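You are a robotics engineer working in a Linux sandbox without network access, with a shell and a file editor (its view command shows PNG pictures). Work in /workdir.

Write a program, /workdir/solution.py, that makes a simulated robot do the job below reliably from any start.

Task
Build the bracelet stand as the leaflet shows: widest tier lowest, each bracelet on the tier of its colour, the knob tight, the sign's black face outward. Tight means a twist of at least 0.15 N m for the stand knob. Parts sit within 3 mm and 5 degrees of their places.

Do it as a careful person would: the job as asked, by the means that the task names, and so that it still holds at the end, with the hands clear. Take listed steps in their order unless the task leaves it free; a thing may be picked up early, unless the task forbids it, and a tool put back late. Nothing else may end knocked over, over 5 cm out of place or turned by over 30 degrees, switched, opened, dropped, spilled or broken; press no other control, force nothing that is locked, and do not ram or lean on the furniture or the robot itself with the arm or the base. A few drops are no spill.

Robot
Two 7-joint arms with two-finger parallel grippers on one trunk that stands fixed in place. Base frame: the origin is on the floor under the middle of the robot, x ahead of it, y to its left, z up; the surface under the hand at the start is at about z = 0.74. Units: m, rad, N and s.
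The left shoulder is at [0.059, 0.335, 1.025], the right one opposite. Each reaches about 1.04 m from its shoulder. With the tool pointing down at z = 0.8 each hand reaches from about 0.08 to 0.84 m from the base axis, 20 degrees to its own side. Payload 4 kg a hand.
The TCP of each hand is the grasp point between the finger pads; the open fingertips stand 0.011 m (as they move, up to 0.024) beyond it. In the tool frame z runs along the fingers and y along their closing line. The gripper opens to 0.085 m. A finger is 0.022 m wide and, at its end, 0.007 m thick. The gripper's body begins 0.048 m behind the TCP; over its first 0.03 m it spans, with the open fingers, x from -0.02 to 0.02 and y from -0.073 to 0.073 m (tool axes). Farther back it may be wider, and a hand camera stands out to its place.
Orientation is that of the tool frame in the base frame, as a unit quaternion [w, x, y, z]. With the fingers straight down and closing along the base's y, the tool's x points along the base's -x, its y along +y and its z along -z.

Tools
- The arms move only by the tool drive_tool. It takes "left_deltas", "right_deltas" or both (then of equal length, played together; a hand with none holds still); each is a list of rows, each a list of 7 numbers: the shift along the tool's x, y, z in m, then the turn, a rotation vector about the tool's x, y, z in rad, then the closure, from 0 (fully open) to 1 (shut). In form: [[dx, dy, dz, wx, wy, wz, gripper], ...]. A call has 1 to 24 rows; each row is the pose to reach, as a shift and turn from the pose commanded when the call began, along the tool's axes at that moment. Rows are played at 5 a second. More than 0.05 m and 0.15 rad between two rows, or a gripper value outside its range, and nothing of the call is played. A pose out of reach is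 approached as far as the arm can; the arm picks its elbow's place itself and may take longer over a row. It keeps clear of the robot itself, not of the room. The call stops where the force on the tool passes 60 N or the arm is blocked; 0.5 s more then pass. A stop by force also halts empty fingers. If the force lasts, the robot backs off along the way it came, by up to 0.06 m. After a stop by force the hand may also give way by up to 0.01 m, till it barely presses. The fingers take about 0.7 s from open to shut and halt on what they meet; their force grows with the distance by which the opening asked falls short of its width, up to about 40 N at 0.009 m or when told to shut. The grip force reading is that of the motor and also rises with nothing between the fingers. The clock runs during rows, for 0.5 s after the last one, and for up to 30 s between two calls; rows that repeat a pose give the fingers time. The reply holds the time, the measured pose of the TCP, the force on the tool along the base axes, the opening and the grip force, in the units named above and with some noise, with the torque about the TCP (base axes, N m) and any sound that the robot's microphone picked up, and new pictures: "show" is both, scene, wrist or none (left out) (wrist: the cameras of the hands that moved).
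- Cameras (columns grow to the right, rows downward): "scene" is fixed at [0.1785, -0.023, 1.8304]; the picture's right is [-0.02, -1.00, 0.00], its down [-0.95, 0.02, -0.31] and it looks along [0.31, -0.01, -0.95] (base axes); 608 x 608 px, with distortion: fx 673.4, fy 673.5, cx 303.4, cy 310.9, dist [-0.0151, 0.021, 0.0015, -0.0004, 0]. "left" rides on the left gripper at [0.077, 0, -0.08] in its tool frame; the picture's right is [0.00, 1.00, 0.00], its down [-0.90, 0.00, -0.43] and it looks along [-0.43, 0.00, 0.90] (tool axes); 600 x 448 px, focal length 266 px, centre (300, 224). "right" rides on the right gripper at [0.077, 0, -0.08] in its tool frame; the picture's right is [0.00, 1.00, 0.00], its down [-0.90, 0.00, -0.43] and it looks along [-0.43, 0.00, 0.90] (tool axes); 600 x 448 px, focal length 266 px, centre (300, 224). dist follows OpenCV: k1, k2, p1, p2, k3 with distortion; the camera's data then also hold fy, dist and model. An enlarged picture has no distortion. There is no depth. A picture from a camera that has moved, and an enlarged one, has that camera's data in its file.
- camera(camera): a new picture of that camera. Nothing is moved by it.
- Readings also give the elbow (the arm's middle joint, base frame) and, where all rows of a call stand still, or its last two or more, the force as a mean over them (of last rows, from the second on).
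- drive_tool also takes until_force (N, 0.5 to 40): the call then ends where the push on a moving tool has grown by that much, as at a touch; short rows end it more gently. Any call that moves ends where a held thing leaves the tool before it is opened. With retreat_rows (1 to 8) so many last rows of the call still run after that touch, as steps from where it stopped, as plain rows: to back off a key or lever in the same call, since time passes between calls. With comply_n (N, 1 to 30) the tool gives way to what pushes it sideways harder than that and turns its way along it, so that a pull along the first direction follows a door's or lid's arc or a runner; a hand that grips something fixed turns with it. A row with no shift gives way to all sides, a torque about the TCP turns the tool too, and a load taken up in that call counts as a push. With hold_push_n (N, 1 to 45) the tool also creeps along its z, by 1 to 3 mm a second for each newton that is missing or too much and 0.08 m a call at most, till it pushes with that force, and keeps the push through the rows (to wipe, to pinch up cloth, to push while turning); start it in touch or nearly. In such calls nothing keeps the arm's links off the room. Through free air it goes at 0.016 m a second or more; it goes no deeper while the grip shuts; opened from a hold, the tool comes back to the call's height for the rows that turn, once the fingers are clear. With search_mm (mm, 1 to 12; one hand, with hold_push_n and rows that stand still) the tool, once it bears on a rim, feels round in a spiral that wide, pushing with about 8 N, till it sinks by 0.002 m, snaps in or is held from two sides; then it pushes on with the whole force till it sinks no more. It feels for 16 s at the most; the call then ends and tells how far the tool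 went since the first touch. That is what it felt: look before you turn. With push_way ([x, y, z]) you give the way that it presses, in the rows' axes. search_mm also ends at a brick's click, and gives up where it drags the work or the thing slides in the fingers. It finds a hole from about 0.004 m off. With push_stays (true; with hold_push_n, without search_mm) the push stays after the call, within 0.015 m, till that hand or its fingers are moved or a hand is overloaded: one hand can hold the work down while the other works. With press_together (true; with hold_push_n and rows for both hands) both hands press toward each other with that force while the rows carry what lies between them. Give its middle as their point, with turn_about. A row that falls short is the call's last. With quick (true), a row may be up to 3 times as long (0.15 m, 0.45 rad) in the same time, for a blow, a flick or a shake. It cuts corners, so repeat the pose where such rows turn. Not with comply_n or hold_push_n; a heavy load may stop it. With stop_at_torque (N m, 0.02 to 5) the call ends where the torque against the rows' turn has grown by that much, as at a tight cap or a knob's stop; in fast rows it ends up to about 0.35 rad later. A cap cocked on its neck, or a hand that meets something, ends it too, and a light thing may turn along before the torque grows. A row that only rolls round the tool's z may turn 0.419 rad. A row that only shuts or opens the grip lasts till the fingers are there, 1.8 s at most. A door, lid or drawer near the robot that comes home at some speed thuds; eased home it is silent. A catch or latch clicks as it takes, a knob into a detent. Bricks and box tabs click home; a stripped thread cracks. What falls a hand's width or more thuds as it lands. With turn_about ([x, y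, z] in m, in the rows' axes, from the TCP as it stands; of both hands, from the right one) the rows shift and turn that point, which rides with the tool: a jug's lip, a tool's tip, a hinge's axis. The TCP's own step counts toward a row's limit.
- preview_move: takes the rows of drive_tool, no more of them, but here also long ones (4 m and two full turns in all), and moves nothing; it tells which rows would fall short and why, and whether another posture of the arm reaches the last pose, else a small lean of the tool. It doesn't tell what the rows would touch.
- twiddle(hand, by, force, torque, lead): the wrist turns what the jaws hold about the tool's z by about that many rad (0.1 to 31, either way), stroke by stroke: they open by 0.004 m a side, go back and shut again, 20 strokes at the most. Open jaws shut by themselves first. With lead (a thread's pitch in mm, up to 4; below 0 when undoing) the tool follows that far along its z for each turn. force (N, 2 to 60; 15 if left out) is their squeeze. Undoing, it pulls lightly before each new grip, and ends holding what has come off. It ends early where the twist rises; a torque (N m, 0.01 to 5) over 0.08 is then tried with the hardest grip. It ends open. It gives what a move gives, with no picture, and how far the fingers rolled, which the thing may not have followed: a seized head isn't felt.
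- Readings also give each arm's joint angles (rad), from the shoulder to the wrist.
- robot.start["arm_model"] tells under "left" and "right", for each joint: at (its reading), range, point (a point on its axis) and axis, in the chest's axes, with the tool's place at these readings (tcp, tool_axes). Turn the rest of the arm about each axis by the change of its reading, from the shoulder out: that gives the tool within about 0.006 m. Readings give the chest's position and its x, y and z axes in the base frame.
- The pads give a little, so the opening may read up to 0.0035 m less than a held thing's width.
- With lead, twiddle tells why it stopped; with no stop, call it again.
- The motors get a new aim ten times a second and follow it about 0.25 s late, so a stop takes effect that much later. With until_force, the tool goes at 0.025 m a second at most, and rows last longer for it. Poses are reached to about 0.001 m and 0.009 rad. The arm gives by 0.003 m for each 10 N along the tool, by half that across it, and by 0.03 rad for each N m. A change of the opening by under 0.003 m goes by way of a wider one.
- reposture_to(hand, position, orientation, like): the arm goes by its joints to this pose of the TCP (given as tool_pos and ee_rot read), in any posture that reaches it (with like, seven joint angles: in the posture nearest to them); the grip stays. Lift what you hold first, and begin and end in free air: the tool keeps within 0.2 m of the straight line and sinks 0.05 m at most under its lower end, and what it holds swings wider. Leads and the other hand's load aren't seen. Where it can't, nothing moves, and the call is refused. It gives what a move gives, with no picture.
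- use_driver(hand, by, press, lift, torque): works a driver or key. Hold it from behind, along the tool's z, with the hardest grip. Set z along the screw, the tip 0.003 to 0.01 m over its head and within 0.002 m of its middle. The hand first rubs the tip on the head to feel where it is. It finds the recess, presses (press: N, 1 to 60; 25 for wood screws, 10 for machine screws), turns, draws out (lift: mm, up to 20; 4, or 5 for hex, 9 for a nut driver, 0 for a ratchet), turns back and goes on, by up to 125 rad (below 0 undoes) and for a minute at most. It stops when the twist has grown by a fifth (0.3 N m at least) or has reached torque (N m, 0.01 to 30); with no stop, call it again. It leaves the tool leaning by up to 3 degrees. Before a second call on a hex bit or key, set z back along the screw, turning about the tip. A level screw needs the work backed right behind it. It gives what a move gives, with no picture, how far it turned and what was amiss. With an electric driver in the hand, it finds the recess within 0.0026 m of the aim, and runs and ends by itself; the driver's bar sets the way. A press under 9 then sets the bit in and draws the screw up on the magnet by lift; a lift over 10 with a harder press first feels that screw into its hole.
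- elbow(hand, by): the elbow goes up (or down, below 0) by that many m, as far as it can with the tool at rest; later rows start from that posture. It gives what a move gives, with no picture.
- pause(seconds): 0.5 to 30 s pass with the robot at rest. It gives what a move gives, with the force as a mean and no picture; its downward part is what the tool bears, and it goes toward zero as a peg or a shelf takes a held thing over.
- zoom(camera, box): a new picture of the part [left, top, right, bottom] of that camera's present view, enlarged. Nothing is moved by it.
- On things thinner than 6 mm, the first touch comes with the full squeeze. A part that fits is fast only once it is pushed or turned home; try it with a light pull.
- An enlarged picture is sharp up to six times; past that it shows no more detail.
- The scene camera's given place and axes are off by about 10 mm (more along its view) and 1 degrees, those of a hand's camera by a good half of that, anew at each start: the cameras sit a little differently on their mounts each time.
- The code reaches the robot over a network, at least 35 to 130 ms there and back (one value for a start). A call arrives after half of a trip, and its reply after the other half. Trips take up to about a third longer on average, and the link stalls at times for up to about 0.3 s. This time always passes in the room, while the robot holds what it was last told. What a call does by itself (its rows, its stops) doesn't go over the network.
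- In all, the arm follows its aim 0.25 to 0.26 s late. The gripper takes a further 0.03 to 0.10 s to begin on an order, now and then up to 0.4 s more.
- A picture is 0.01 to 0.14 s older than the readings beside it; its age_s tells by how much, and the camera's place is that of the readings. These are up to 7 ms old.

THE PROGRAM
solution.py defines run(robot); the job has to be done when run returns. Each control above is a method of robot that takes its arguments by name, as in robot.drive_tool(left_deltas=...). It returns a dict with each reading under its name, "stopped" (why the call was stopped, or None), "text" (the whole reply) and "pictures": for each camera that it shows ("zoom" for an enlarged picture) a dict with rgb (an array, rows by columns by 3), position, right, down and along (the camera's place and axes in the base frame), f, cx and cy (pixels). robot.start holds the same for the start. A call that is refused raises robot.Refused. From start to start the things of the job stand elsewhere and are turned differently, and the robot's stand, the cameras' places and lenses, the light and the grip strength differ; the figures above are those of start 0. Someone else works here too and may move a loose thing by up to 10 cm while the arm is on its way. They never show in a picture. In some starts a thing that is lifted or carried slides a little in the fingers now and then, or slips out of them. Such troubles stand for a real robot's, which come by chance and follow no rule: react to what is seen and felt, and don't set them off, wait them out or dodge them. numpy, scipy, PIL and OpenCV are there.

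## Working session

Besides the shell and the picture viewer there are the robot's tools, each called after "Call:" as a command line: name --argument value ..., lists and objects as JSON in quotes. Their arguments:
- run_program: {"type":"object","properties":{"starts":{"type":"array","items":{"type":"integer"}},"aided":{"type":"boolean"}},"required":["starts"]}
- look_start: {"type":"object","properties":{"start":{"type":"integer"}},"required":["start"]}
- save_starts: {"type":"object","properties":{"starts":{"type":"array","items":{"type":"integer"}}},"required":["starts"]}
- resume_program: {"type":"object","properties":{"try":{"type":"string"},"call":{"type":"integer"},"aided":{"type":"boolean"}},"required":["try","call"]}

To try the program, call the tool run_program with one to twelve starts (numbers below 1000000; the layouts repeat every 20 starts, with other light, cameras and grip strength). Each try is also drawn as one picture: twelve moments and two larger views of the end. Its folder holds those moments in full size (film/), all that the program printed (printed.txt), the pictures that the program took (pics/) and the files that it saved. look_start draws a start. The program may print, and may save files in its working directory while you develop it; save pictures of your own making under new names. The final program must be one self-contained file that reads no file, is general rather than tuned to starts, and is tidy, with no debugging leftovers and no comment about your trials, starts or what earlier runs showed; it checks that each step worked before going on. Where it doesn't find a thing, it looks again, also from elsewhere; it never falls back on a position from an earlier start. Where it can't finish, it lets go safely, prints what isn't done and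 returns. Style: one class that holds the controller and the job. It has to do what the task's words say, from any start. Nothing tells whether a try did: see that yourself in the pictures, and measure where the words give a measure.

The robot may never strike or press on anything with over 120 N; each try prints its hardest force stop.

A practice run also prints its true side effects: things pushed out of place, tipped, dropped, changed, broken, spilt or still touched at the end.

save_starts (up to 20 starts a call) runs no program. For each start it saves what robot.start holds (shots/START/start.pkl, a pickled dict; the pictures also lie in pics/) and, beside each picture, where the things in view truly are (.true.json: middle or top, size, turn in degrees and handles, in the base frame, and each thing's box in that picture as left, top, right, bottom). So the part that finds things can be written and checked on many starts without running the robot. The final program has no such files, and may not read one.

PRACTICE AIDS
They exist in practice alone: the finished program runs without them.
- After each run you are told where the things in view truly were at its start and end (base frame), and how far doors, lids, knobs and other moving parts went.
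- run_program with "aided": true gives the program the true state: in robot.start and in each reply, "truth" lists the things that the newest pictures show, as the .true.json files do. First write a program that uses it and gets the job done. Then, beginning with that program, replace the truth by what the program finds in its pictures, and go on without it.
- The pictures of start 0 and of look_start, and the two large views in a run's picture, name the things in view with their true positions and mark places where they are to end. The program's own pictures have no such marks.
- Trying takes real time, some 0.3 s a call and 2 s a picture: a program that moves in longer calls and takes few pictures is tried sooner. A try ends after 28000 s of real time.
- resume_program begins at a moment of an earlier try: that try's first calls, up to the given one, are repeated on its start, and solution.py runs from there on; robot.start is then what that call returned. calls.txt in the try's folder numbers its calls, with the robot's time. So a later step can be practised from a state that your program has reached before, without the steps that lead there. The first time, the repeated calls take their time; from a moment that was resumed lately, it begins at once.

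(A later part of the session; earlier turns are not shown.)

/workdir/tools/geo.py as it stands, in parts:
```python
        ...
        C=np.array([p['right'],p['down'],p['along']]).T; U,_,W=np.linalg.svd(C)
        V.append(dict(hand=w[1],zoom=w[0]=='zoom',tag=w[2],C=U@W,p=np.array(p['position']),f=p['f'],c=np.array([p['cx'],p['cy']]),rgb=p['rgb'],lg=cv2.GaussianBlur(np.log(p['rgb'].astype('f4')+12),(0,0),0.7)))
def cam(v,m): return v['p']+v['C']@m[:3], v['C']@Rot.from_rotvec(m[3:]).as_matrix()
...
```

```bash
cd /workdir; mkdir -p src; cat > src/10_geometry.py <<'E'
"""Builds the bracelet stand: five tiers with their bracelets, top disc, knob and sign.

Parts are found in the scene camera's picture, measured with the hand cameras by fitting
their edges, and moved along paths planned on a height map of the table. Lengths are in
metres and poses are 4 x 4 matrices in the base frame, unless a name or comment says mm.
"""
from types import SimpleNamespace as Record

import cv2
import numpy as np
from scipy.ndimage import map_coordinates
from scipy.optimize import least_squares
from scipy.spatial.transform import Rotation

MM = 0.001
DEG = np.pi / 180
UP = np.array([0.0, 0.0, 1.0])
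HANDS = ("left", "right")


# ---------------------------------------------------------------- poses

def turn(vector):
    return Rotation.from_rotvec(vector).as_matrix()


def turn_vector(rotation):
    return Rotation.from_matrix(rotation).as_rotvec()


def pose(position=(0, 0, 0), rotation=np.eye(3)):
    matrix = np.eye(4)
    matrix[:3, :3], matrix[:3, 3] = rotation, position
    return matrix


def upright(position, yaw):
    return pose(position, turn(UP * yaw))


def inverse(frame):
    return np.linalg.inv(frame)


def place(frame, points):
    return np.asarray(points) @ frame[:3, :3].T + frame[:3, 3]


def shifted(frame, shift):
    return pose(frame[:3, 3] + shift, frame[:3, :3])


def nudged(frame, step):
    """The frame after a shift and a turn along its own axes."""
    return frame @ pose(step[:3], turn(step[3:]))


def difference(first, second):
    """The shift and turn from the first frame to the second, along the first's axes."""
    between = inverse(first) @ second
    return np.r_[between[:3, 3], turn_vector(between[:3, :3])]


def apart(first, second):
    return np.linalg.norm(first[:3, 3] - second[:3, 3])


def yaw_of(frame):
    return np.arctan2(frame[1, 0] - frame[0, 1], frame[0, 0] + frame[1, 1])


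def lean_of(frame):
    return np.arccos(np.clip(frame[2, 2], -1, 1))


def wrapped(angle, period=2 * np.pi):
    return (angle + period / 2) % period - period / 2


def ramp(value, low, high):
    """Rises from 0 at low to 1 at high."""
    return np.clip((value - low) / (high - low), 0, 1)


POINTING_DOWN = np.diag([-1.0, 1.0, -1.0])


def attitude(yaw, tilt=0.0):
    """A tool pointing down, tilted about its closing line away from its camera, then yawed."""
    return turn(UP * yaw) @ turn([0, -tilt, 0]) @ POINTING_DOWN


def tool_yaw(tool):
    return yaw_of(tool[:3, :3] @ POINTING_DOWN)


E
cat > src/20_shapes.py <<'E'
# ---------------------------------------------------------------- shapes (given in mm)

def ring(inner, outer, bottom, top, material=None):
    return Record(low=np.array([-outer, -outer, bottom]) * MM, high=np.array([outer, outer, top]) * MM,
                  radii=(inner * MM if inner else -1.0, outer * MM), material=material)


def box(xs, ys, zs, material=None):
    low, high = np.sort(np.array([xs, ys, zs], float) * MM).T
    return Record(low=low, high=high, radii=None, material=material)


def inside(solids, points, grown=0.0):
    result = np.zeros(points.shape[:-1], bool)
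    radius = np.hypot(points[..., 0], points[..., 1])
    for solid in solids:
        within = ((points > solid.low - grown) & (points < solid.high + grown)).all(-1)
        if solid.radii:
            within &= (radius > solid.radii[0] - grown) & (radius < solid.radii[1] + grown)
        result |= within
    return result


def skin(solid, spacing):
    """Points that cover a solid's surface."""
    axes = [np.linspace(a, b, int(np.ceil((b - a) / spacing)) + 1) for a, b in zip(solid.low, solid.high)]
    points = np.stack(np.meshgrid(*axes), -1).reshape(-1, 3)
    return points[inside([solid], points, 0.2 * MM) & ~inside([solid], points, -spacing)]


def cloud(solids, spacing):
    return np.vstack([skin(solid, spacing) for solid in solids])


def edge(points, tangents, contrast, outline, weight):
    """Points along an edge, running anticlockwise round the face whose rim it is.

    contrast is the way the picture's channels change outward across it (none: any way).
    An outline edge counts only where it is part of the silhouette.
    """
    count = len(points)
    return Record(points=points * MM, tangents=tangents, contrast=np.tile(contrast, (count, 1)),
                  outline=np.full(count, outline), weight=np.full(count, float(weight)))


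# Channels: logarithms of red, green and blue, and the roughness that marks braided cord.
ANY = np.zeros(4)
BRIGHTER = np.array([0.4, 0.4, 0.4, 0.0])
SMOOTHER = np.array([0.0, 0.0, 0.0, -1.0])


def colour_step(inner, outer):
    step = np.log(outer) - np.log(inner)
    step -= step.mean()
    return np.r_[step / np.linalg.norm(step), 0] / min(np.linalg.norm(step) * 1.5, 1)


def circle(radius, height, contrast=ANY, outline=False, weight=1):
    angle = np.linspace(0, 2 * np.pi, int(np.clip(radius * 4, 32, 140)), endpoint=False)
    cos, sin = np.cos(angle), np.sin(angle)
    return edge(np.c_[radius * cos, radius * sin, height + 0 * cos], np.c_[-sin, cos, 0 * cos],
                contrast, outline, weight)


def line(start, end, contrast=ANY, outline=False, weight=1):
    start, end = np.array(start, float), np.array(end, float)
    length = np.linalg.norm(end - start)
    along = np.linspace(0.12, 0.88, int(np.clip(length / 1.5, 10, 40)))
    return edge(start + np.outer(along, end - start), np.tile((end - start) / length, (len(along), 1)),
                contrast, outline, weight)


def polygon(corners, *kind, **named):
    return [line(corners[i - 1], corners[i], *kind, **named) for i in range(len(corners))]


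def rectangle(xs, ys, z, *kind, **named):
    corners = [(xs[0], ys[0], z), (xs[1], ys[0], z), (xs[1], ys[1], z), (xs[0], ys[1], z)]
    return polygon(corners, *kind, **named)


def joined(edges):
    return Record(**{key: np.concatenate([getattr(e, key) for e in edges]) for key in vars(edges[0])})


E
cat > src/30_parts.py <<'E'
# ---------------------------------------------------------------- the parts
# A part's frame has its origin under its axis, z up and x toward the back of the stand.

TIER_COLOURS = ("purple", "teal", "yellow", "pink", "white")      # widest first
BASE_TOP, TIER_PITCH, FELT, DISC_HEIGHT = 24.0, 33.0, 9.2, 18.0   # mm
SLOT_X, SLOT_DEPTH = -83.0, 12.0                                  # mm
PEG = (-8, 8)                                                     # mm
# Colours as multiples of the table's.
SHADES = {"purple": (0.56, 0.42, 0.9), "teal": (0.3, 0.74, 0.82), "yellow": (1.2, 1.08, 0.4),
          "pink": (1.25, 0.68, 1.0), "white": (1.2, 1.24, 1.3), "wood": (1.2, 1.08, 0.84),
          "brass": (0.95, 0.76, 0.28), "table": (1.0, 1.0, 1.0)}


def make_part(name, kind, solids, edges, seat=(0, 0, 0), repeats=1, marks=None, **grip):
    """seat: its place on the base. repeats: how many turns about its axis look alike.
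    marks: the edges that tell its turn. grip: width, lowest fingertip height and pad depth.
    """
    return Record(name=name, kind=kind, solids=solids, edges=joined(edges + (marks or [])),
                  marks=joined(marks) if marks else None, seat=pose(np.array(seat) * MM),
                  repeats=repeats, cloud=cloud(solids, 2.5 * MM), height=max(s.high[2] for s in solids),
                  pose=None, mounted=False, **{key: value * MM for key, value in grip.items()})


def make_base():
    xs, ys, slot = (-100, 62), (-62, 62), ((SLOT_X - 3, SLOT_X + 3), (-35.6, 35.6))
    solids = [box(xs, ys, (0, BASE_TOP), "walnut"), box(PEG, PEG, (BASE_TOP, 33.5), "walnut"),
              box(*slot, (BASE_TOP - 1, BASE_TOP + 0.1), "slot")]
    edges = (rectangle(xs, ys, BASE_TOP - 0.2, BRIGHTER, outline=True) + rectangle(xs, ys, BASE_TOP - 0.2, weight=0.3)
             + rectangle(*slot, BASE_TOP, BRIGHTER) + rectangle(PEG, PEG, 33.4))
    return make_part("base", "base", solids, edges)


def make_tier(level):
    colour, felt, hub = TIER_COLOURS[level], 51.8 - 2.95 * level, 24.3 - 1.6 * level
    to_wood = colour_step(SHADES[colour], SHADES["wood"])
    solids = [ring(0, felt + 1.5, 0, FELT - 0.2, "wood"), ring(0, felt, 4, FELT, colour),
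              ring(0, hub, 4, TIER_PITCH, "wood")]
    edges = [circle(felt, FELT, to_wood), circle(hub, FELT, -to_wood), circle(hub - 0.5, 32.6, weight=0.5)]
    if level < len(TIER_COLOURS) - 1:
        solids.append(box(PEG, PEG, (30, 42.4), "wood"))
        marks = rectangle(PEG, PEG, 42.1, weight=0.5) + rectangle(PEG, PEG, TIER_PITCH, weight=0.5)
    else:
        solids.append(ring(0, 4, 30, 62))
        edges.append(circle(3, 62, weight=0.5))
        marks = None
    return make_part(f"{colour} tier", "tier", solids, edges, (0, 0, BASE_TOP + level * TIER_PITCH), 4, marks,
                     width=2 * hub, floor=FELT + 3, pad=10)


def make_bracelet(level):
    colour, middle = TIER_COLOURS[level], 34.8 - 1.6 * level
    inner, outer, cord = middle - 4.4, middle + 4.4, f"{TIER_COLOURS[level]} cord"
    solids = [ring(inner, outer, 1.5, 17.5, cord), box((middle, outer + 11), (-6, 6), (4, 15), cord)]
    edges = [circle(radius, height, contrast, outline=True) for height in (1.5, 17.5)
             for radius, contrast in ((outer, SMOOTHER), (inner, -SMOOTHER))]
    marks = [e for z in (4, 15) for e in rectangle((outer + 1, outer + 11), (-6, 6), z, SMOOTHER, outline=True)]
    return make_part(f"{colour} bracelet", "bracelet", solids, edges, (0, 0, BASE_TOP + level * TIER_PITCH + FELT),
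                     1, marks, width=2 * outer, floor=3, pad=7)


def make_disc():
    solids = [ring(0, 40, 0, 6, "walnut"), ring(0, 17, 0, DISC_HEIGHT, "walnut")]
    edges = [circle(40, 6, BRIGHTER, outline=True), circle(40, 0, BRIGHTER, outline=True, weight=0.5),
             circle(17, DISC_HEIGHT, weight=0.5), circle(4.5, DISC_HEIGHT, BRIGHTER, weight=2)]
    return make_part("top disc", "disc", solids, edges, (0, 0, BASE_TOP + 5 * TIER_PITCH), 24,
                     width=34, floor=8, pad=5)


def make_knob():
    to_table = colour_step(SHADES["brass"], SHADES["table"])
    solids = [ring(0, 9.5, 0, 7, "brass"), ring(0, 13.75, 6, 17.8, "brass"), ring(0, 9, 17, 20, "brass")]
    edges = [circle(radius, height, to_table, outline=True) for radius, height in ((13.75, 6), (13.75, 17.8), (9.5, 0))]
    return make_part("knob", "knob", solids, edges, (0, 0, BASE_TOP + 5 * TIER_PITCH + DISC_HEIGHT), 24,
                     width=27.5, floor=5, pad=7)


def make_sign():
    solids = [box((-2.3, 2.5), (-35, 35), (0, 52), "wood"), box((-2.6, -2.0), (-34.5, 34.5), (0, 51.5), "black")]
    face = polygon([(-2.5, 34.6, 0), (-2.5, -34.6, 0), (-2.5, -34.6, 51.6), (-2.5, 34.6, 51.6)], BRIGHTER)
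    edges = face + rectangle((-2.3, 2.3), (-34.8, 34.8), 51.7)
    return make_part("sign", "sign", solids, edges, (SLOT_X, 0, BASE_TOP - SLOT_DEPTH), width=5)


def make_holder():
    """The sign's holder, with the sign's foot 4 mm over its origin."""
    solids = [box((-16, 16), (-48, 48), (0, 14), "wood")]
    return make_part("sign holder", "holder", solids, rectangle((-15.8, 15.8), (-47.8, 47.8), 13.7))


# ---------------------------------------------------------------- the hand (tool frame)

FULL_OPENING = 0.085
CAMERA_TILT = 0.4454
CAMERA_MOUNT = pose((0.077, 0, -0.08), turn([0, -CAMERA_TILT, 0]) @ turn(UP * np.pi / 2))


def fingertip(opening):
    """How far the fingertips stand beyond the TCP; their links swing forward as they shut."""
    return np.sqrt(0.0572 ** 2 - (opening / 2 - 0.005) ** 2) - 0.0322


def finger_solids(opening):
    half, tip = opening / 2 / MM, fingertip(opening) / MM
    solids = [box((-20, 20), (-63 - 0.3 * half, 63 + 0.3 * half), (-98, -47))]
    for side in (-1, 1):
        solids += [box((-11, 11), (side * half, side * (half + 7.5)), (tip - 38, tip)),
                   box((-11, 11), (side * half, side * (half + 13)), (tip - 38, tip - 7)),
                   box((-18, 18), (side * (half - 8), side * (half + 33)), (tip - 60, tip - 36)),
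                   box((-14, 14), (side * half, side * min(half + 50, 76)), (tip - 72, tip - 52))]
    return solids


# The palm, wrist, camera with its stalk, vision module and connector.
PALM_CLOUD = cloud([ring(0, 38, -260, -97), ring(0, 60, -360, -260), box((64, 99), (-14, 14), (-111, -78)),
                    box((35, 70), (-6, 6), (-122, -98)), box((0, 79), (-46, 46), (-166, -134)),
                    box((-56, -30), (-18, 18), (-118, -79))], 8 * MM)


def hand_cloud(opening):
    return np.vstack([PALM_CLOUD, cloud(finger_solids(opening), 7 * MM)])


E
cat > src/40_vision.py <<'E'
# ---------------------------------------------------------------- pictures

def picture_frame(picture):
    """The camera's pose as the picture gives it."""
    axes = np.array([picture["right"], picture["down"], picture["along"]]).T
    return pose(picture["position"], Rotation.from_matrix(axes).as_matrix())


def make_view(picture, camera, white=1.0):
    """covers: (solids, pose) of the things known to stand in this view."""
    return Record(rgb=(np.asarray(picture["rgb"], np.float32) + 1) / np.float32(white), camera=camera,
                  focal=np.array([picture["f"], picture.get("fy", picture["f"])]),
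                  centre=np.array([picture["cx"], picture["cy"]]) - 0.5,
                  dist=picture.get("dist"), covers=[], channels={})


def project(view, points):
    """Pixel columns and rows; points behind the camera land far outside the picture."""
    local = (points - view.camera[:3, 3]) @ view.camera[:3, :3]
    flat = np.clip(local[..., :2] / np.maximum(local[..., 2:], 1e-4), -3, 3)
    if view.dist is not None:
        k1, k2, p1, p2, k3 = view.dist
        x, y = flat[..., 0], flat[..., 1]
        r2 = np.minimum(x * x + y * y, 1)
        gain = 1 + r2 * (k1 + r2 * (k2 + r2 * k3))
        flat = np.stack([x * gain + 2 * p1 * x * y + p2 * (r2 + 2 * x * x),
                         y * gain + 2 * p2 * x * y + p1 * (r2 + 2 * y * y)], -1)
    return flat * view.focal + view.centre


def in_picture(view, pixels, border=2):
    return ((pixels > border) & (pixels < np.array(view.rgb.shape[1::-1]) - 1 - border)).all(-1)


def pixels_per_metre(view, point):
    return view.focal[0] / max((point - view.camera[:3, 3]) @ view.camera[:3, 2], 0.03)


def table_colour(view, table_z):
    """The median of the greyish pixels on the work area, or None if it is out of sight."""
    spots = np.mgrid[0.25:0.75:0.005, -0.42:0.4:0.005, table_z:table_z + 1].reshape(3, -1).T
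    pixels = project(view, spots)
    column, row = pixels[in_picture(view, pixels)].astype(int).T
    colours = view.rgb[row, column]
    colours = colours[(colours.min(1) > 0.72 * colours.max(1)) & (colours.max(1) > 0.5 * np.median(view.rgb))]
    return np.median(colours, 0) if len(colours) > 300 else None


def covered_pixels(view):
    """Marks the pixels that show the things known to stand in this view."""
    mask = np.zeros(view.rgb.shape[:2], np.uint8)
    for solids, frame in view.covers:
        for solid in solids:
            size = max(solid.high - solid.low)
            pixels = project(view, place(frame, skin(solid, size / 12))).astype(np.int32)
            if solid.radii and solid.radii[0] > 0:
                for pixel in pixels:
                    cv2.circle(mask, pixel.tolist(), int(size / 16 * pixels_per_metre(view, frame[:3, 3])), 1, -1)
            else:
                cv2.fillConvexPoly(mask, cv2.convexHull(pixels), 1)
    return mask


def roughness(brightness, scale):
    """Fine contrast of a picture that has scale pixels a millimetre."""
    fine = cv2.GaussianBlur(brightness, (0, 0), max(0.25 * scale, 0.6))
    detail = np.abs(fine - cv2.GaussianBlur(fine, (0, 0), max(0.6 * scale, 1.0)))
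    return cv2.GaussianBlur(detail, (0, 0), max(0.5 * scale, 0.8))


# ---------------------------------------------------------------- finding a part

CELL = 2 * MM


def top_view(view, centre, reach):
    """The picture laid on the level plane through centre, and which of its cells are in sight."""
    steps = np.arange(-round(reach / CELL), round(reach / CELL) + 1) * CELL
    points = centre + np.stack([*np.meshgrid(steps, steps, indexing="ij"), np.zeros((len(steps),) * 2)], -1)
    pixels = project(view, points).astype(np.float32)
    blur = 0.35 * CELL * pixels_per_metre(view, centre)
    rgb = cv2.remap(cv2.GaussianBlur(view.rgb, (0, 0), blur), pixels, None, cv2.INTER_LINEAR,
                    borderMode=cv2.BORDER_REPLICATE)
    seen = in_picture(view, pixels) & (cv2.remap(covered_pixels(view), pixels, None, cv2.INTER_NEAREST) == 0)
    return points, rgb, seen


def material_maps(rgb):
    """For each material, how much each cell looks like it (0 to 1)."""
    hue, saturation, value = cv2.split(cv2.cvtColor(rgb, cv2.COLOR_RGB2HSV))
    grey = ramp(saturation, 0.2, 0.12)
    plain = np.where((saturation < 0.14) & (value > 0.45), value, 1.0)
    lit = value / (cv2.medianBlur(np.uint8(np.clip(plain, 0, 2) * 127), 71) / np.float32(127))

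    def tint(middle, width, least):
        return ramp(np.abs(wrapped(hue - middle, 360)), width + 6, width) * ramp(saturation, least - 0.08, least + 0.04)

    maps = {"purple": tint(258, 22, 0.25), "teal": tint(189, 14, 0.3), "yellow": tint(50, 9, 0.46),
            "pink": tint(326, 20, 0.22), "white": grey * ramp(lit, 1.04, 1.14), "brass": tint(43, 12, 0.48),
            "wood": tint(38, 16, 0.15) * ramp(saturation, 0.56, 0.46) * ramp(lit, 0.55, 0.7),
            "walnut": ramp(lit, 0.9, 0.76) * ramp(lit, 0.12, 0.2) * np.maximum(tint(15, 20, 0.1), 0.8 * ramp(saturation, 0.3, 0.2))
            * ramp(saturation, 0.62, 0.52),
            "black": ramp(lit, 0.6, 0.45)}
    maps["slot"] = ramp(value / cv2.blur(value, (11, 11)), 0.9, 0.72)
    maps.update({f"{colour} cord": maps[colour] for colour in TIER_COLOURS})
    maps["white cord"] = grey * ramp(roughness(np.log(value + 0.05), 0.5), 0.012, 0.03) * ramp(lit, 0.45, 0.6)
    return {name: np.float32(values) for name, values in maps.items()}


def stencil(solids, rotation, toward_camera, level):
    """The cells that each material of a part covers in a top view at that level over its origin."""
    dots = [(solid.material, skin(solid, 1.5 * MM) @ rotation.T) for solid in solids]
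    points = np.vstack([points for _, points in dots])
    labels = np.concatenate([np.full(len(points), i) for i, (_, points) in enumerate(dots)])
    flat = points[:, :2] - np.outer((points[:, 2] - level) / toward_camera[2], toward_camera[:2])
    half = int(np.abs(flat).max() / CELL) + 7
    order = np.argsort(points[:, 2])
    row, column = (np.round(flat[order] / CELL).astype(int) + half).T
    image = np.full((2 * half + 1,) * 2, -1)
    image[row, column] = labels[order]
    regions = {}
    for i, (material, _) in enumerate(dots):
        regions[material] = regions.get(material, False) | (image == i)
    body = np.uint8(image >= 0)
    around = cv2.dilate(body, np.ones((9, 9))) > cv2.dilate(body, np.ones((3, 3)))
    return {name: region for name, region in regions.items() if name and region.sum() > 25}, around


def find(view, solids, centre, reach, rotations, level, nearness=0.0):
    """The best match of a part within reach of centre: (score from 0 to 1, pose).

    The part is tried in each of the rotations, with its origin at the height of centre;
    level is the height over that origin of what shows most of it.
    """
    points, rgb, seen = top_view(view, centre + UP * level, reach + 0.08)
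    maps, seen = material_maps(rgb), np.float32(seen)
    distance = np.linalg.norm(points[..., :2] - centre[:2], axis=-1)
    toward_camera = view.camera[:3, 3] - centre

    def share(values, region):
        kernel = np.float32(region) / region.sum()
        total, sight = (cv2.filter2D(image, -1, kernel, borderType=cv2.BORDER_CONSTANT) for image in (values * seen, seen))
        return total / np.maximum(sight, 0.6)

    best = (0.0, pose(centre))
    for rotation in rotations:
        regions, around = stencil(solids, rotation, toward_camera, level)
        main = max(regions, key=lambda name: regions[name].sum())
        score = np.clip(share(maps[main], regions[main]) - share(maps[main], around), 0, 1)
        for name in regions.keys() - {main}:
            score *= 0.3 + 0.7 * ramp(share(maps[name], regions[name]), 0, 0.6)
        score *= (distance <= reach) / (1 + nearness * distance)
        cell = np.unravel_index(np.argmax(score), score.shape)
        if score[cell] > best[0]:
            best = (float(score[cell]), pose(points[cell] - UP * level, rotation))
    return best


# ---------------------------------------------------------------- measuring a part

def channels(view, point):
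    """The channels in which edges are sought, for things as far away as point."""
    scale = round(pixels_per_metre(view, point) * MM * 2) / 2
    if scale not in view.channels:
        logs = np.log(view.rgb + 0.08)
        rough = ramp(roughness(logs.mean(-1), scale), 0.008, 0.022)
        view.channels[scale] = np.dstack([cv2.GaussianBlur(logs, (0, 0), 0.7), np.float32(rough)])
    return view.channels[scale]


def visible(view, solids, edges, frame):
    """Which points of a part's edges can be seen."""
    camera = place(inverse(frame), view.camera[:3, 3])
    ray = camera - edges.points
    length = np.linalg.norm(ray, axis=1)
    ray /= length[:, None]

    def along(steps):
        return edges.points[:, None] + ray[:, None] * steps[..., None]

    steps = np.geomspace(0.7 * MM, 0.09, 45)[None]
    clear = ~inside(solids, along(steps), -0.45 * MM).any(1)
    clear &= ~(edges.outline & inside(solids, along(-steps), -0.45 * MM).any(1))
    far = place(frame, along(length[:, None] * np.linspace(0.015, 0.9, 80)))
    for cover, cover_frame in view.covers:
        clear &= ~inside(cover, place(inverse(cover_frame), far), 1.5 * MM).any(1)
    return clear & in_picture(view, project(view, place(frame, edges.points)), 4)


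def edge_profiles(view, edges, frame, offsets):
    """Where the edges fall in the picture, their normals, and the contrast at offsets along these."""
    pixels = project(view, place(frame, edges.points))
    tangent = project(view, place(frame, edges.points + edges.tangents * 0.1 * MM)) - pixels
    normal = tangent[:, ::-1] * [-1, 1] / np.maximum(np.linalg.norm(tangent, axis=1, keepdims=True), 1e-9)
    spots = pixels[:, None] + normal[:, None] * offsets[None, :, None]
    image = channels(view, frame[:3, 3])
    outer, inner = (cv2.remap(image, np.float32(spots + side * normal[:, None]), None, cv2.INTER_LINEAR,
                              borderMode=cv2.BORDER_REPLICATE) for side in (1, -1))
    step = outer - inner
    directed = np.einsum("nkc,nc->nk", step, edges.contrast)
    contrast = np.where(edges.contrast.any(1)[:, None], directed, np.linalg.norm(step[..., :3], axis=-1))
    return pixels, normal, contrast


def match_edges(view, solids, edges, frame, reach):
    """Pairs the visible edge points with the strongest fitting edge within reach of each."""
    scale = pixels_per_metre(view, frame[:3, 3])
    span = max(round(reach * scale), 2)
    offsets = np.arange(-span - 0.5, span + 0.6, 0.5)
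    pixels, normal, contrast = edge_profiles(view, edges, frame, offsets)
    inner = contrast[:, 1:-1]
    peaks = inner * (inner >= contrast[:, :-2]) * (inner >= contrast[:, 2:])
    best = np.argmax(np.minimum(peaks, 0.35) * (1 - 0.5 * np.abs(offsets[1:-1]) / span), 1)
    rows = np.arange(len(best))
    before, peak, after = (contrast[rows, best + k] for k in range(3))
    offset = offsets[best + 1] + 0.25 * np.clip((before - after) / np.minimum(before - 2 * peak + after, -1e-6), -2, 2)
    shown = visible(view, solids, edges, frame)
    used = shown & (peaks[rows, best] > 0.04)
    return Record(points=edges.points[used], pixels=(pixels + normal * offset[:, None])[used], normal=normal[used],
                  weight=(edges.weight * ramp(peak, 0.02, 0.12))[used], possible=edges.weight[shown].sum(),
                  whole=edges.weight.sum(), scale=scale)


def edge_errors(view, match, frame):
    return ((project(view, place(frame, match.points)) - match.pixels) * match.normal).sum(1) / match.scale


def fit(view, part, start, freedom, reach):
    """The pose at which a part's edges best meet the picture's: (pose, share of edges met).

    freedom: how far it may be from start, along and about its own axes. reach: of the first search.
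    """
    tolerance = (1.2 if part.kind == "bracelet" else 0.35) * MM
    freedom, step = np.maximum(freedom, 1e-6), np.zeros(6)
    for span in np.geomspace(reach, 2 * tolerance, 4):
        match = match_edges(view, part.solids, part.edges, nudged(start, step), span)
        if len(match.points) < 15:
            return start, 0.0
        spread = max(span / 2, tolerance)
        for _ in range(6):
            errors = edge_errors(view, match, nudged(start, step))
            slope = np.array([edge_errors(view, match, nudged(start, step + d)) - errors for d in np.eye(6) * 1e-6]).T * 1e6
            weight = match.weight / (1 + (errors / spread) ** 2) ** 2 / (4 * spread) ** 2
            step -= np.linalg.solve((slope.T * weight) @ slope + np.diag(freedom ** -2.0),
                                    slope.T @ (weight * errors) + step / freedom ** 2)
    met = np.abs(edge_errors(view, match, nudged(start, step))) < tolerance + 0.5 / match.scale
    return nudged(start, step), match.weight[met].sum() / max(match.possible, 0.15 * match.whole)


def fit_turn(view, part, frame):
    """The frame turned about its axis to where the part's marks show best."""
    angles = np.arange(0, 360 / part.repeats, 1.5 if part.repeats > 1 else 3) * DEG
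    slack = (1.5 if part.kind == "bracelet" else 0.3) * MM * pixels_per_metre(view, frame[:3, 3])
    scores = []
    for angle in angles:
        turned = frame @ upright((0, 0, 0), angle)
        contrast = edge_profiles(view, part.marks, turned, np.linspace(-slack, slack, 5))[2].max(1)
        shown = visible(view, part.solids, part.marks, turned)
        scores.append(np.clip(contrast[shown], 0, 0.25).sum() / max(shown.sum(), 20))
    return frame @ upright((0, 0, 0), wrapped(angles[np.argmax(scores)], 2 * np.pi / part.repeats))


E
cat > /tmp/t1.py <<'E'
import pickle,json,time,glob
exec(''.join(open(f).read() for f in sorted(glob.glob('/workdir/src/[1-4]*.py'))))
parts=[make_base()]+[make_tier(i) for i in range(5)]+[make_bracelet(i) for i in range(5)]+[make_disc(),make_knob(),make_holder()]
TN=lambda p:{'base':'stand base','knob':'stand knob','sign':'size sign','sign holder':'size sign'}.get(p.name,p.name.replace(' bracelet',' sample bracelet'))
def truepose(p,t):
    y=np.radians(t['yaw']); c=np.array([*t['centre'][:2],t['foot_top_z'][0]])
    if p.kind in('base','sign','holder'): y+=np.pi/2
    T=upright(c,y)
    if p.kind=='base': T=T@pose((0.019,0,0))
    if p.kind=='bracelet': T=T@pose((-0.0043,0,0.002))
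    if p.kind=='holder': T=T@pose((0,0,-0.004))
    return T
E
cat > /tmp/t2.py <<'E'
exec(open('/tmp/t1.py').read())
for i in range(20):
    s=pickle.load(open(f'shots/{i}/start.pkl','rb')); p=s['pictures']['scene']; T={t['name']:t for t in json.load(open(f'shots/{i}/pics/000_scene.true.json'))['things']}
    v=make_view(p,picture_frame(p)); v=make_view(p,picture_frame(p),table_colour(v,0.74)); o=[]; t0=time.time()
    for q in parts:
        rots=[turn(UP*a*DEG) for a in (range(0,360,10) if q.kind=='base' else [0])]
        so=q.solids; lev={'base':24,'tier':9,'bracelet':12,'disc':6,'knob':15,'holder':14}[q.kind]*MM
        if q.kind=='bracelet': so=so[:1]
        if q.kind=='holder': so=so+[Record(low=x.low+UP*0.004,high=x.high+UP*0.004,radii=None,material=x.material) for x in make_sign().solids]
        sc,P=find(v,so,np.array([0.5,-0.03,0.74]),0.6,rots,lev)
        if TN(q) in T:
            tp=truepose(q,T[TN(q)]); e=apart(tp,P)*1e3; o.append('%2d%s'%(sc*100,' ' if e<35 else '!')+('%d'%np.degrees(wrapped(yaw_of(tp)-yaw_of(P))) if q.kind=='base' else ''))
        else: o.append('%2d-'%(sc*100))
    print(i,' '.join('%5s'%x for x in o),round(time.time()-t0,1))
E
python3 /tmp/t2.py
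```

```text
Still running in the background as job /tmp/bash_jobs.1000/bef9affa4c58 (pid 1401).
```

```bash
cd /workdir; kill -- -$(cat /tmp/bash_jobs.1000/bef9affa4c58/pid); cat /tmp/bash_jobs.1000/bef9affa4c58/std*; sed -i 's/range(20)/range(1)/' /tmp/t2.py; timeout 100 python3 -m cProfile -s tottime /tmp/t2.py | head -20
```

```text
0  62 0   86    88    93    82    57    55!   72    59    84    76    93    64    68  35.1
         640368 function calls (623594 primitive calls) in 37.268 seconds

   Ordered by: internal time

   ncalls  tottime  percall  cumtime  percall filename:lineno(function)
      280   25.701    0.092   25.701    0.092 {filter2D}
       15    1.627    0.108    1.731    0.115 <string>:320(project)
       99    1.296    0.013    1.296    0.013 <string>:76(wrapped)
      797    0.910    0.001    0.910    0.001 {method 'reduce' of 'numpy.ufunc' objects}
      376    0.782    0.002    1.231    0.003 <string>:109(inside)
       14    0.605    0.043   35.050    2.504 <string>:432(find)
      406    0.429    0.001    0.675    0.002 <string>:80(ramp)
      140    0.390    0.003   26.103    0.186 <string>:443(share)
       14    0.351    0.025    0.351    0.025 {medianBlur}
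      627    0.308    0.000    0.308    0.000 _methods.py:98(_clip)
       49    0.300    0.006    2.015    0.041 <string>:413(stencil)
       28    0.287    0.010    0.287    0.010 {remap}
      217    0.282    0.001    0.286    0.001 shape_base.py:380(stack)
    91/88    0.279    0.003    0.336    0.004 {built-in method _imp.create_dynamic}
```

```bash
cd /workdir; python3 - <<'E'
import cv2,numpy as np,time
from scipy.signal import fftconvolve
from scipy import fft
a=np.random.rand(681,681).astype('f4'); k=np.random.rand(67,67).astype('f4')
for n,f in dict(f2=lambda:cv2.filter2D(a,-1,k),mt=lambda:cv2.matchTemplate(a,k,cv2.TM_CCORR),fc=lambda:fftconvolve(a,k,'same'),r=lambda:fft.rfft2(a,(720,720))).items():
    t=time.time(); [f() for _ in range(5)]; print(n,(time.time()-t)/5)
print(cv2.getNumThreads())
E
uptime; ps aux --sort=-%cpu | head -4 | cut -c1-150
```

```text
f2 0.06146306991577148
mt 0.018962907791137695
fc 0.029892730712890624
r 0.0076995849609375
2
 18:20:11 up 43 min,  0 users,  load average: 0.96, 1.04, 0.63
USER       PID %CPU %MEM    VSZ   RSS TTY      STAT START   TIME COMMAND
root      1414  0.7  0.0      0     0 ?        I    18:08   0:05 [kdamond.0]
root         1  0.4  0.3  67056 12340 ?        S<Ll 17:37   0:12 /process_api --firecracker-init --addr 0.0.0.0:2024 --max-ws-buffer-size 32768 --bloc
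```

```bash
cd /workdir; python3 - <<'E'
s=open('src/40_vision.py').read()
a=s.index('def top_view'); b=s.index('def material_maps')
s=s[:a]+'''def top_view(view, centre, reach):
    """The picture laid on the level plane through centre: what its cells look like, and which are in sight."""
    steps = np.arange(-round(reach / CELL), round(reach / CELL) + 1) * CELL
    points = centre + np.stack([*np.meshgrid(steps, steps, indexing="ij"), np.zeros((len(steps),) * 2)], -1)
    pixels = project(view, points).astype(np.float32)
    blur = 0.35 * CELL * pixels_per_metre(view, centre)
    rgb = cv2.remap(cv2.GaussianBlur(view.rgb, (0, 0), blur), pixels, None, cv2.INTER_LINEAR,
                    borderMode=cv2.BORDER_REPLICATE)
    seen = in_picture(view, pixels) & (cv2.remap(covered_pixels(view), pixels, None, cv2.INTER_NEAREST) == 0)
    return Record(points=points, maps=material_maps(rgb), seen=np.float32(seen), eye=view.camera[:3, 3], rgb=rgb)


'''+s[b:]
a=s.index('def stencil'); b=s.index('# ---------------------------------------------------------------- measuring')
s=s[:a]+'''def stencil(dots, rotation, toward_camera, level):
    """The cells that each material of a part covers in a top view at that level over its origin,
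    and a band of cells round them."""
    points = dots.points @ rotation.T
    flat = points[:, :2] - np.outer((points[:, 2] - level) / toward_camera[2], toward_camera[:2])
    half = int(np.abs(flat).max() / CELL) + 6
    order = np.argsort(points[:, 2])
    row, column = (np.round(flat[order] / CELL).astype(int) + half).T
    image = np.full((2 * half + 1,) * 2, -1)
    image[row, column] = dots.labels[order]
    regions = {name: image == i for i, name in enumerate(dots.materials) if name and (image == i).sum() > 25}
    body = np.uint8(image >= 0)
    return regions, cv2.dilate(body, np.ones((9, 9))) > cv2.dilate(body, np.ones((3, 3)))


def match_shape(top, dots, rotations, centre, reach, nearness=0.0):
    """The best match of a shape within reach of centre and at its height: (score from 0 to 1, pose)."""
    distance = np.hypot(*(top.points[..., :2] - centre[:2]).transpose(2, 0, 1))
    rows, columns = np.nonzero(distance <= reach)
    best = (0.0, pose(centre))
    if not len(rows):
        return best
    window = np.s_[rows.min():rows.max() + 1, columns.min():columns.max() + 1]

    def total(image, kernel):
        half = len(kernel) // 2
        padded = np.pad(image * top.seen, half)[rows.min():rows.max() + 1 + 2 * half, columns.min():columns.max() + 1 + 2 * half]
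        return cv2.matchTemplate(padded, np.float32(kernel), cv2.TM_CCORR)

    for rotation in rotations:
        regions, around = stencil(dots, rotation, top.eye - centre, top.points[0, 0, 2] - centre[2])
        main, *others = sorted(regions, key=lambda name: -regions[name].sum())
        body = regions[main] / regions[main].sum()
        score = total(top.maps[main], body - around / around.sum()) / np.maximum(total(np.float32(1), body), 0.6)
        for name in others:
            score *= 0.3 + 0.7 * ramp(total(top.maps[name], regions[name] / regions[name].sum()), 0, 0.6)
        score *= (distance[window] <= reach) / (1 + nearness * distance[window])
        cell = np.unravel_index(np.argmax(score), score.shape)
        if score[cell] > best[0]:
            best = (float(score[cell]), pose(np.r_[top.points[window][cell][:2], centre[2]], rotation))
    return best


def find(top, part, centre, reach, nearness=0.0):
    """Where an upright part stands within reach of centre: (score, pose). Its turn is only found if it is not round."""
    if part.kind not in ("base", "holder"):
        return match_shape(top, part.dots, [np.eye(3)], centre, reach, nearness)
    _, rough = match_shape(top, part.dots, turn(np.outer(np.arange(0, 360, 45) * DEG, UP)), centre, reach, nearness)
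    return match_shape(top, part.dots, turn(np.outer(np.arange(0, 360, 6) * DEG, UP)), rough[:3, 3], 0.05)


'''+s[b:]
s=s.replace("np.abs(wrapped(hue - middle, 360))","180 - np.abs(np.abs(hue - middle) - 180)")
open('src/40_vision.py','w').write(s)
s=open('src/20_shapes.py').read()
s=s.replace('''def edge(points''','''def coloured_dots(solids):
    """Surface points, each with the index of its material."""
    materials = list(dict.fromkeys(solid.material for solid in solids))
    skins = [skin(solid, 1.4 * MM) for solid in solids]
    labels = [np.full(len(points), materials.index(solid.material)) for solid, points in zip(solids, skins)]
    return Record(points=np.vstack(skins), labels=np.concatenate(labels), materials=materials)


def edge(points''',1)
open('src/20_shapes.py','w').write(s)
s=open('src/30_parts.py').read()
s=s.replace("repeats=1, marks=None, **grip):","repeats=1, marks=None, looks=None, **grip):")
s=s.replace("marks: the edges that tell its turn. grip: width, lowest fingertip height and pad depth.","marks: the edges that tell its turn. looks: the solids to search for, if not its own.\n    grip: its width between the fingers, the lowest height of their tips, and how far up the pads it is held.")
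s=s.replace("pose=None, mounted=False,","dots=coloured_dots(looks or solids), pose=None, mounted=False,\n                 ")
s=s.replace("1, marks, width=2 * outer","1, marks, solids[:1], width=2 * outer")
s=s.replace('''    return make_part("sign holder", "holder", solids, rectangle((-15.8, 15.8), (-47.8, 47.8), 13.7))''','''    sign = [box((-2.3, 2.5), (-35, 35), (4, 56), "wood"), box((-2.6, -2.0), (-34.5, 34.5), (4, 55.5), "black")]
    return make_part("sign holder", "holder", solids, rectangle((-15.8, 15.8), (-47.8, 47.8), 13.7), looks=solids + sign)''')
open('src/30_parts.py','w').write(s)
E
cat > /tmp/t2.py <<'E'
exec(open('/tmp/t1.py').read())
for i in range(20):
    s=pickle.load(open(f'shots/{i}/start.pkl','rb')); p=s['pictures']['scene']; T={t['name']:t for t in json.load(open(f'shots/{i}/pics/000_scene.true.json'))['things']}
    v=make_view(p,picture_frame(p)); v=make_view(p,picture_frame(p),table_colour(v,0.74)); o=[]; t0=time.time()
    top=top_view(v,np.array([0.5,-0.03,0.752]),0.66)
    for q in parts:
        sc,P=find(top,q,np.array([0.5,-0.03,0.74]),0.6)
        if TN(q) in T:
            tp=truepose(q,T[TN(q)]); e=apart(tp,P)*1e3; o.append('%2d%s'%(sc*100,' ' if e<45 else '!')+('%d'%np.degrees(wrapped(yaw_of(tp)-yaw_of(P))) if q.kind in('base','holder') else ''))
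        else: o.append('%2d-'%(sc*100))
    print(i,' '.join('%5s'%x for x in o),round(time.time()-t0,1),flush=True)
E
timeout 400 python3 /tmp/t2.py
```

```text
0  66 0   84    86    90    81    57    56!   72    59    86    77    93    63   81 0 5.9
1  78 2   83    78    89    72    68    68    68    60!   84    66    94    88!  74 0 6.6
2  60 0   88    82    92    79    82    66!   68    62!   83    79!   72!   86!  73 0 5.8
3  63 0   91    80    39    72    19!   72    68    64    74    62    96    70!  77 0 7.3
4  64 0   89    68    93    62    62    79!   63    58!   71    65!   62!   86!  75 0 7.2
5  63 0   92    85    96    77    49    69    67    60    82    38!   96    69   78 0 6.5
6 80 -2   88    85    93    77    87    62    72    59!   81    84    73    65   77 0 5.2
7  47 0   87    80    92    77    78    65    69    57    77    49    64!   88!  81 0 6.5
8  65 0   89    80    35    79    18!   60    65    59    86    41!   96    71   54 0 4.9
9  43 0   91    74    94    66    16!   76    66    58    75    32!   52!   76   78 0 5.8
10  53 0   83    80    88    77    84    54!   73    58    66!   46!   75    56   80 0 5.1
11 49 -3   84    79    90    75    19    56    66    56    67!   43    87    64   79 0 5.2
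12  77 3   86    81    95    78    18!   60    71    56!   87    40!   68!   67   87 0 5.7
13 80 -2   84    80    90    77    83    67    68    58!   82    39!   69    85!  83 0 5.9
14  69 2   84    83    26    78    22    59    72    62    65!   39!   92    60   82 0 5.2
15 68 -2   87    82    93    81    37    67    73    59    83    47!   91    60   78 0 5.0
16 48!90   35    78    89    77    37    66    69    62!   84    41!   81    86!  76 0 6.4
17  78 0   93    84    96    78    20    70    72    56    63!   43!   95    74   89 0 5.1
18 52 90   86    85    95    80    51    68    70    61    79    58    91    80!  84 0 5.8
19 70 -2   39    78    66    47    61    73    68    61    43!   72    94    87!  80 0 5.5
```

```bash
cd /workdir; cat > /tmp/t3.py <<'E'
exec(open('/tmp/t1.py').read())
out=[]
for i in (2,4,13):
    s=pickle.load(open(f'shots/{i}/start.pkl','rb')); p=s['pictures']['scene']
    v=make_view(p,picture_frame(p)); v=make_view(p,picture_frame(p),table_colour(v,0.74))
    top=top_view(v,np.array([0.5,-0.03,0.752]),0.66); im=np.uint8(np.clip(top.rgb*160,0,255))[::-1,::-1].copy()
    for q in parts:
        sc,P=find(top,q,np.array([0.5,-0.03,0.74]),0.6); r,c=660-np.round((P[:2,3]-top.points[0,0,:2])/CELL).astype(int)
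        cv2.circle(im,(int(c),int(r)),3,(255,0,0),-1); cv2.putText(im,q.name[:12],(int(c),int(r)),0,0.4,(255,0,0))
    m=np.uint8(255*np.dstack([top.maps['walnut'],top.maps['white cord'],top.maps['brass']]))[::-1,::-1]
    out.append(np.vstack([im[80:520,30:630],m[80:520,30:630]]))
cv2.imwrite('/tmp/a.png',np.hstack(out)[...,::-1])
E
python3 /tmp/t3.py
```

```text
(no output)
```

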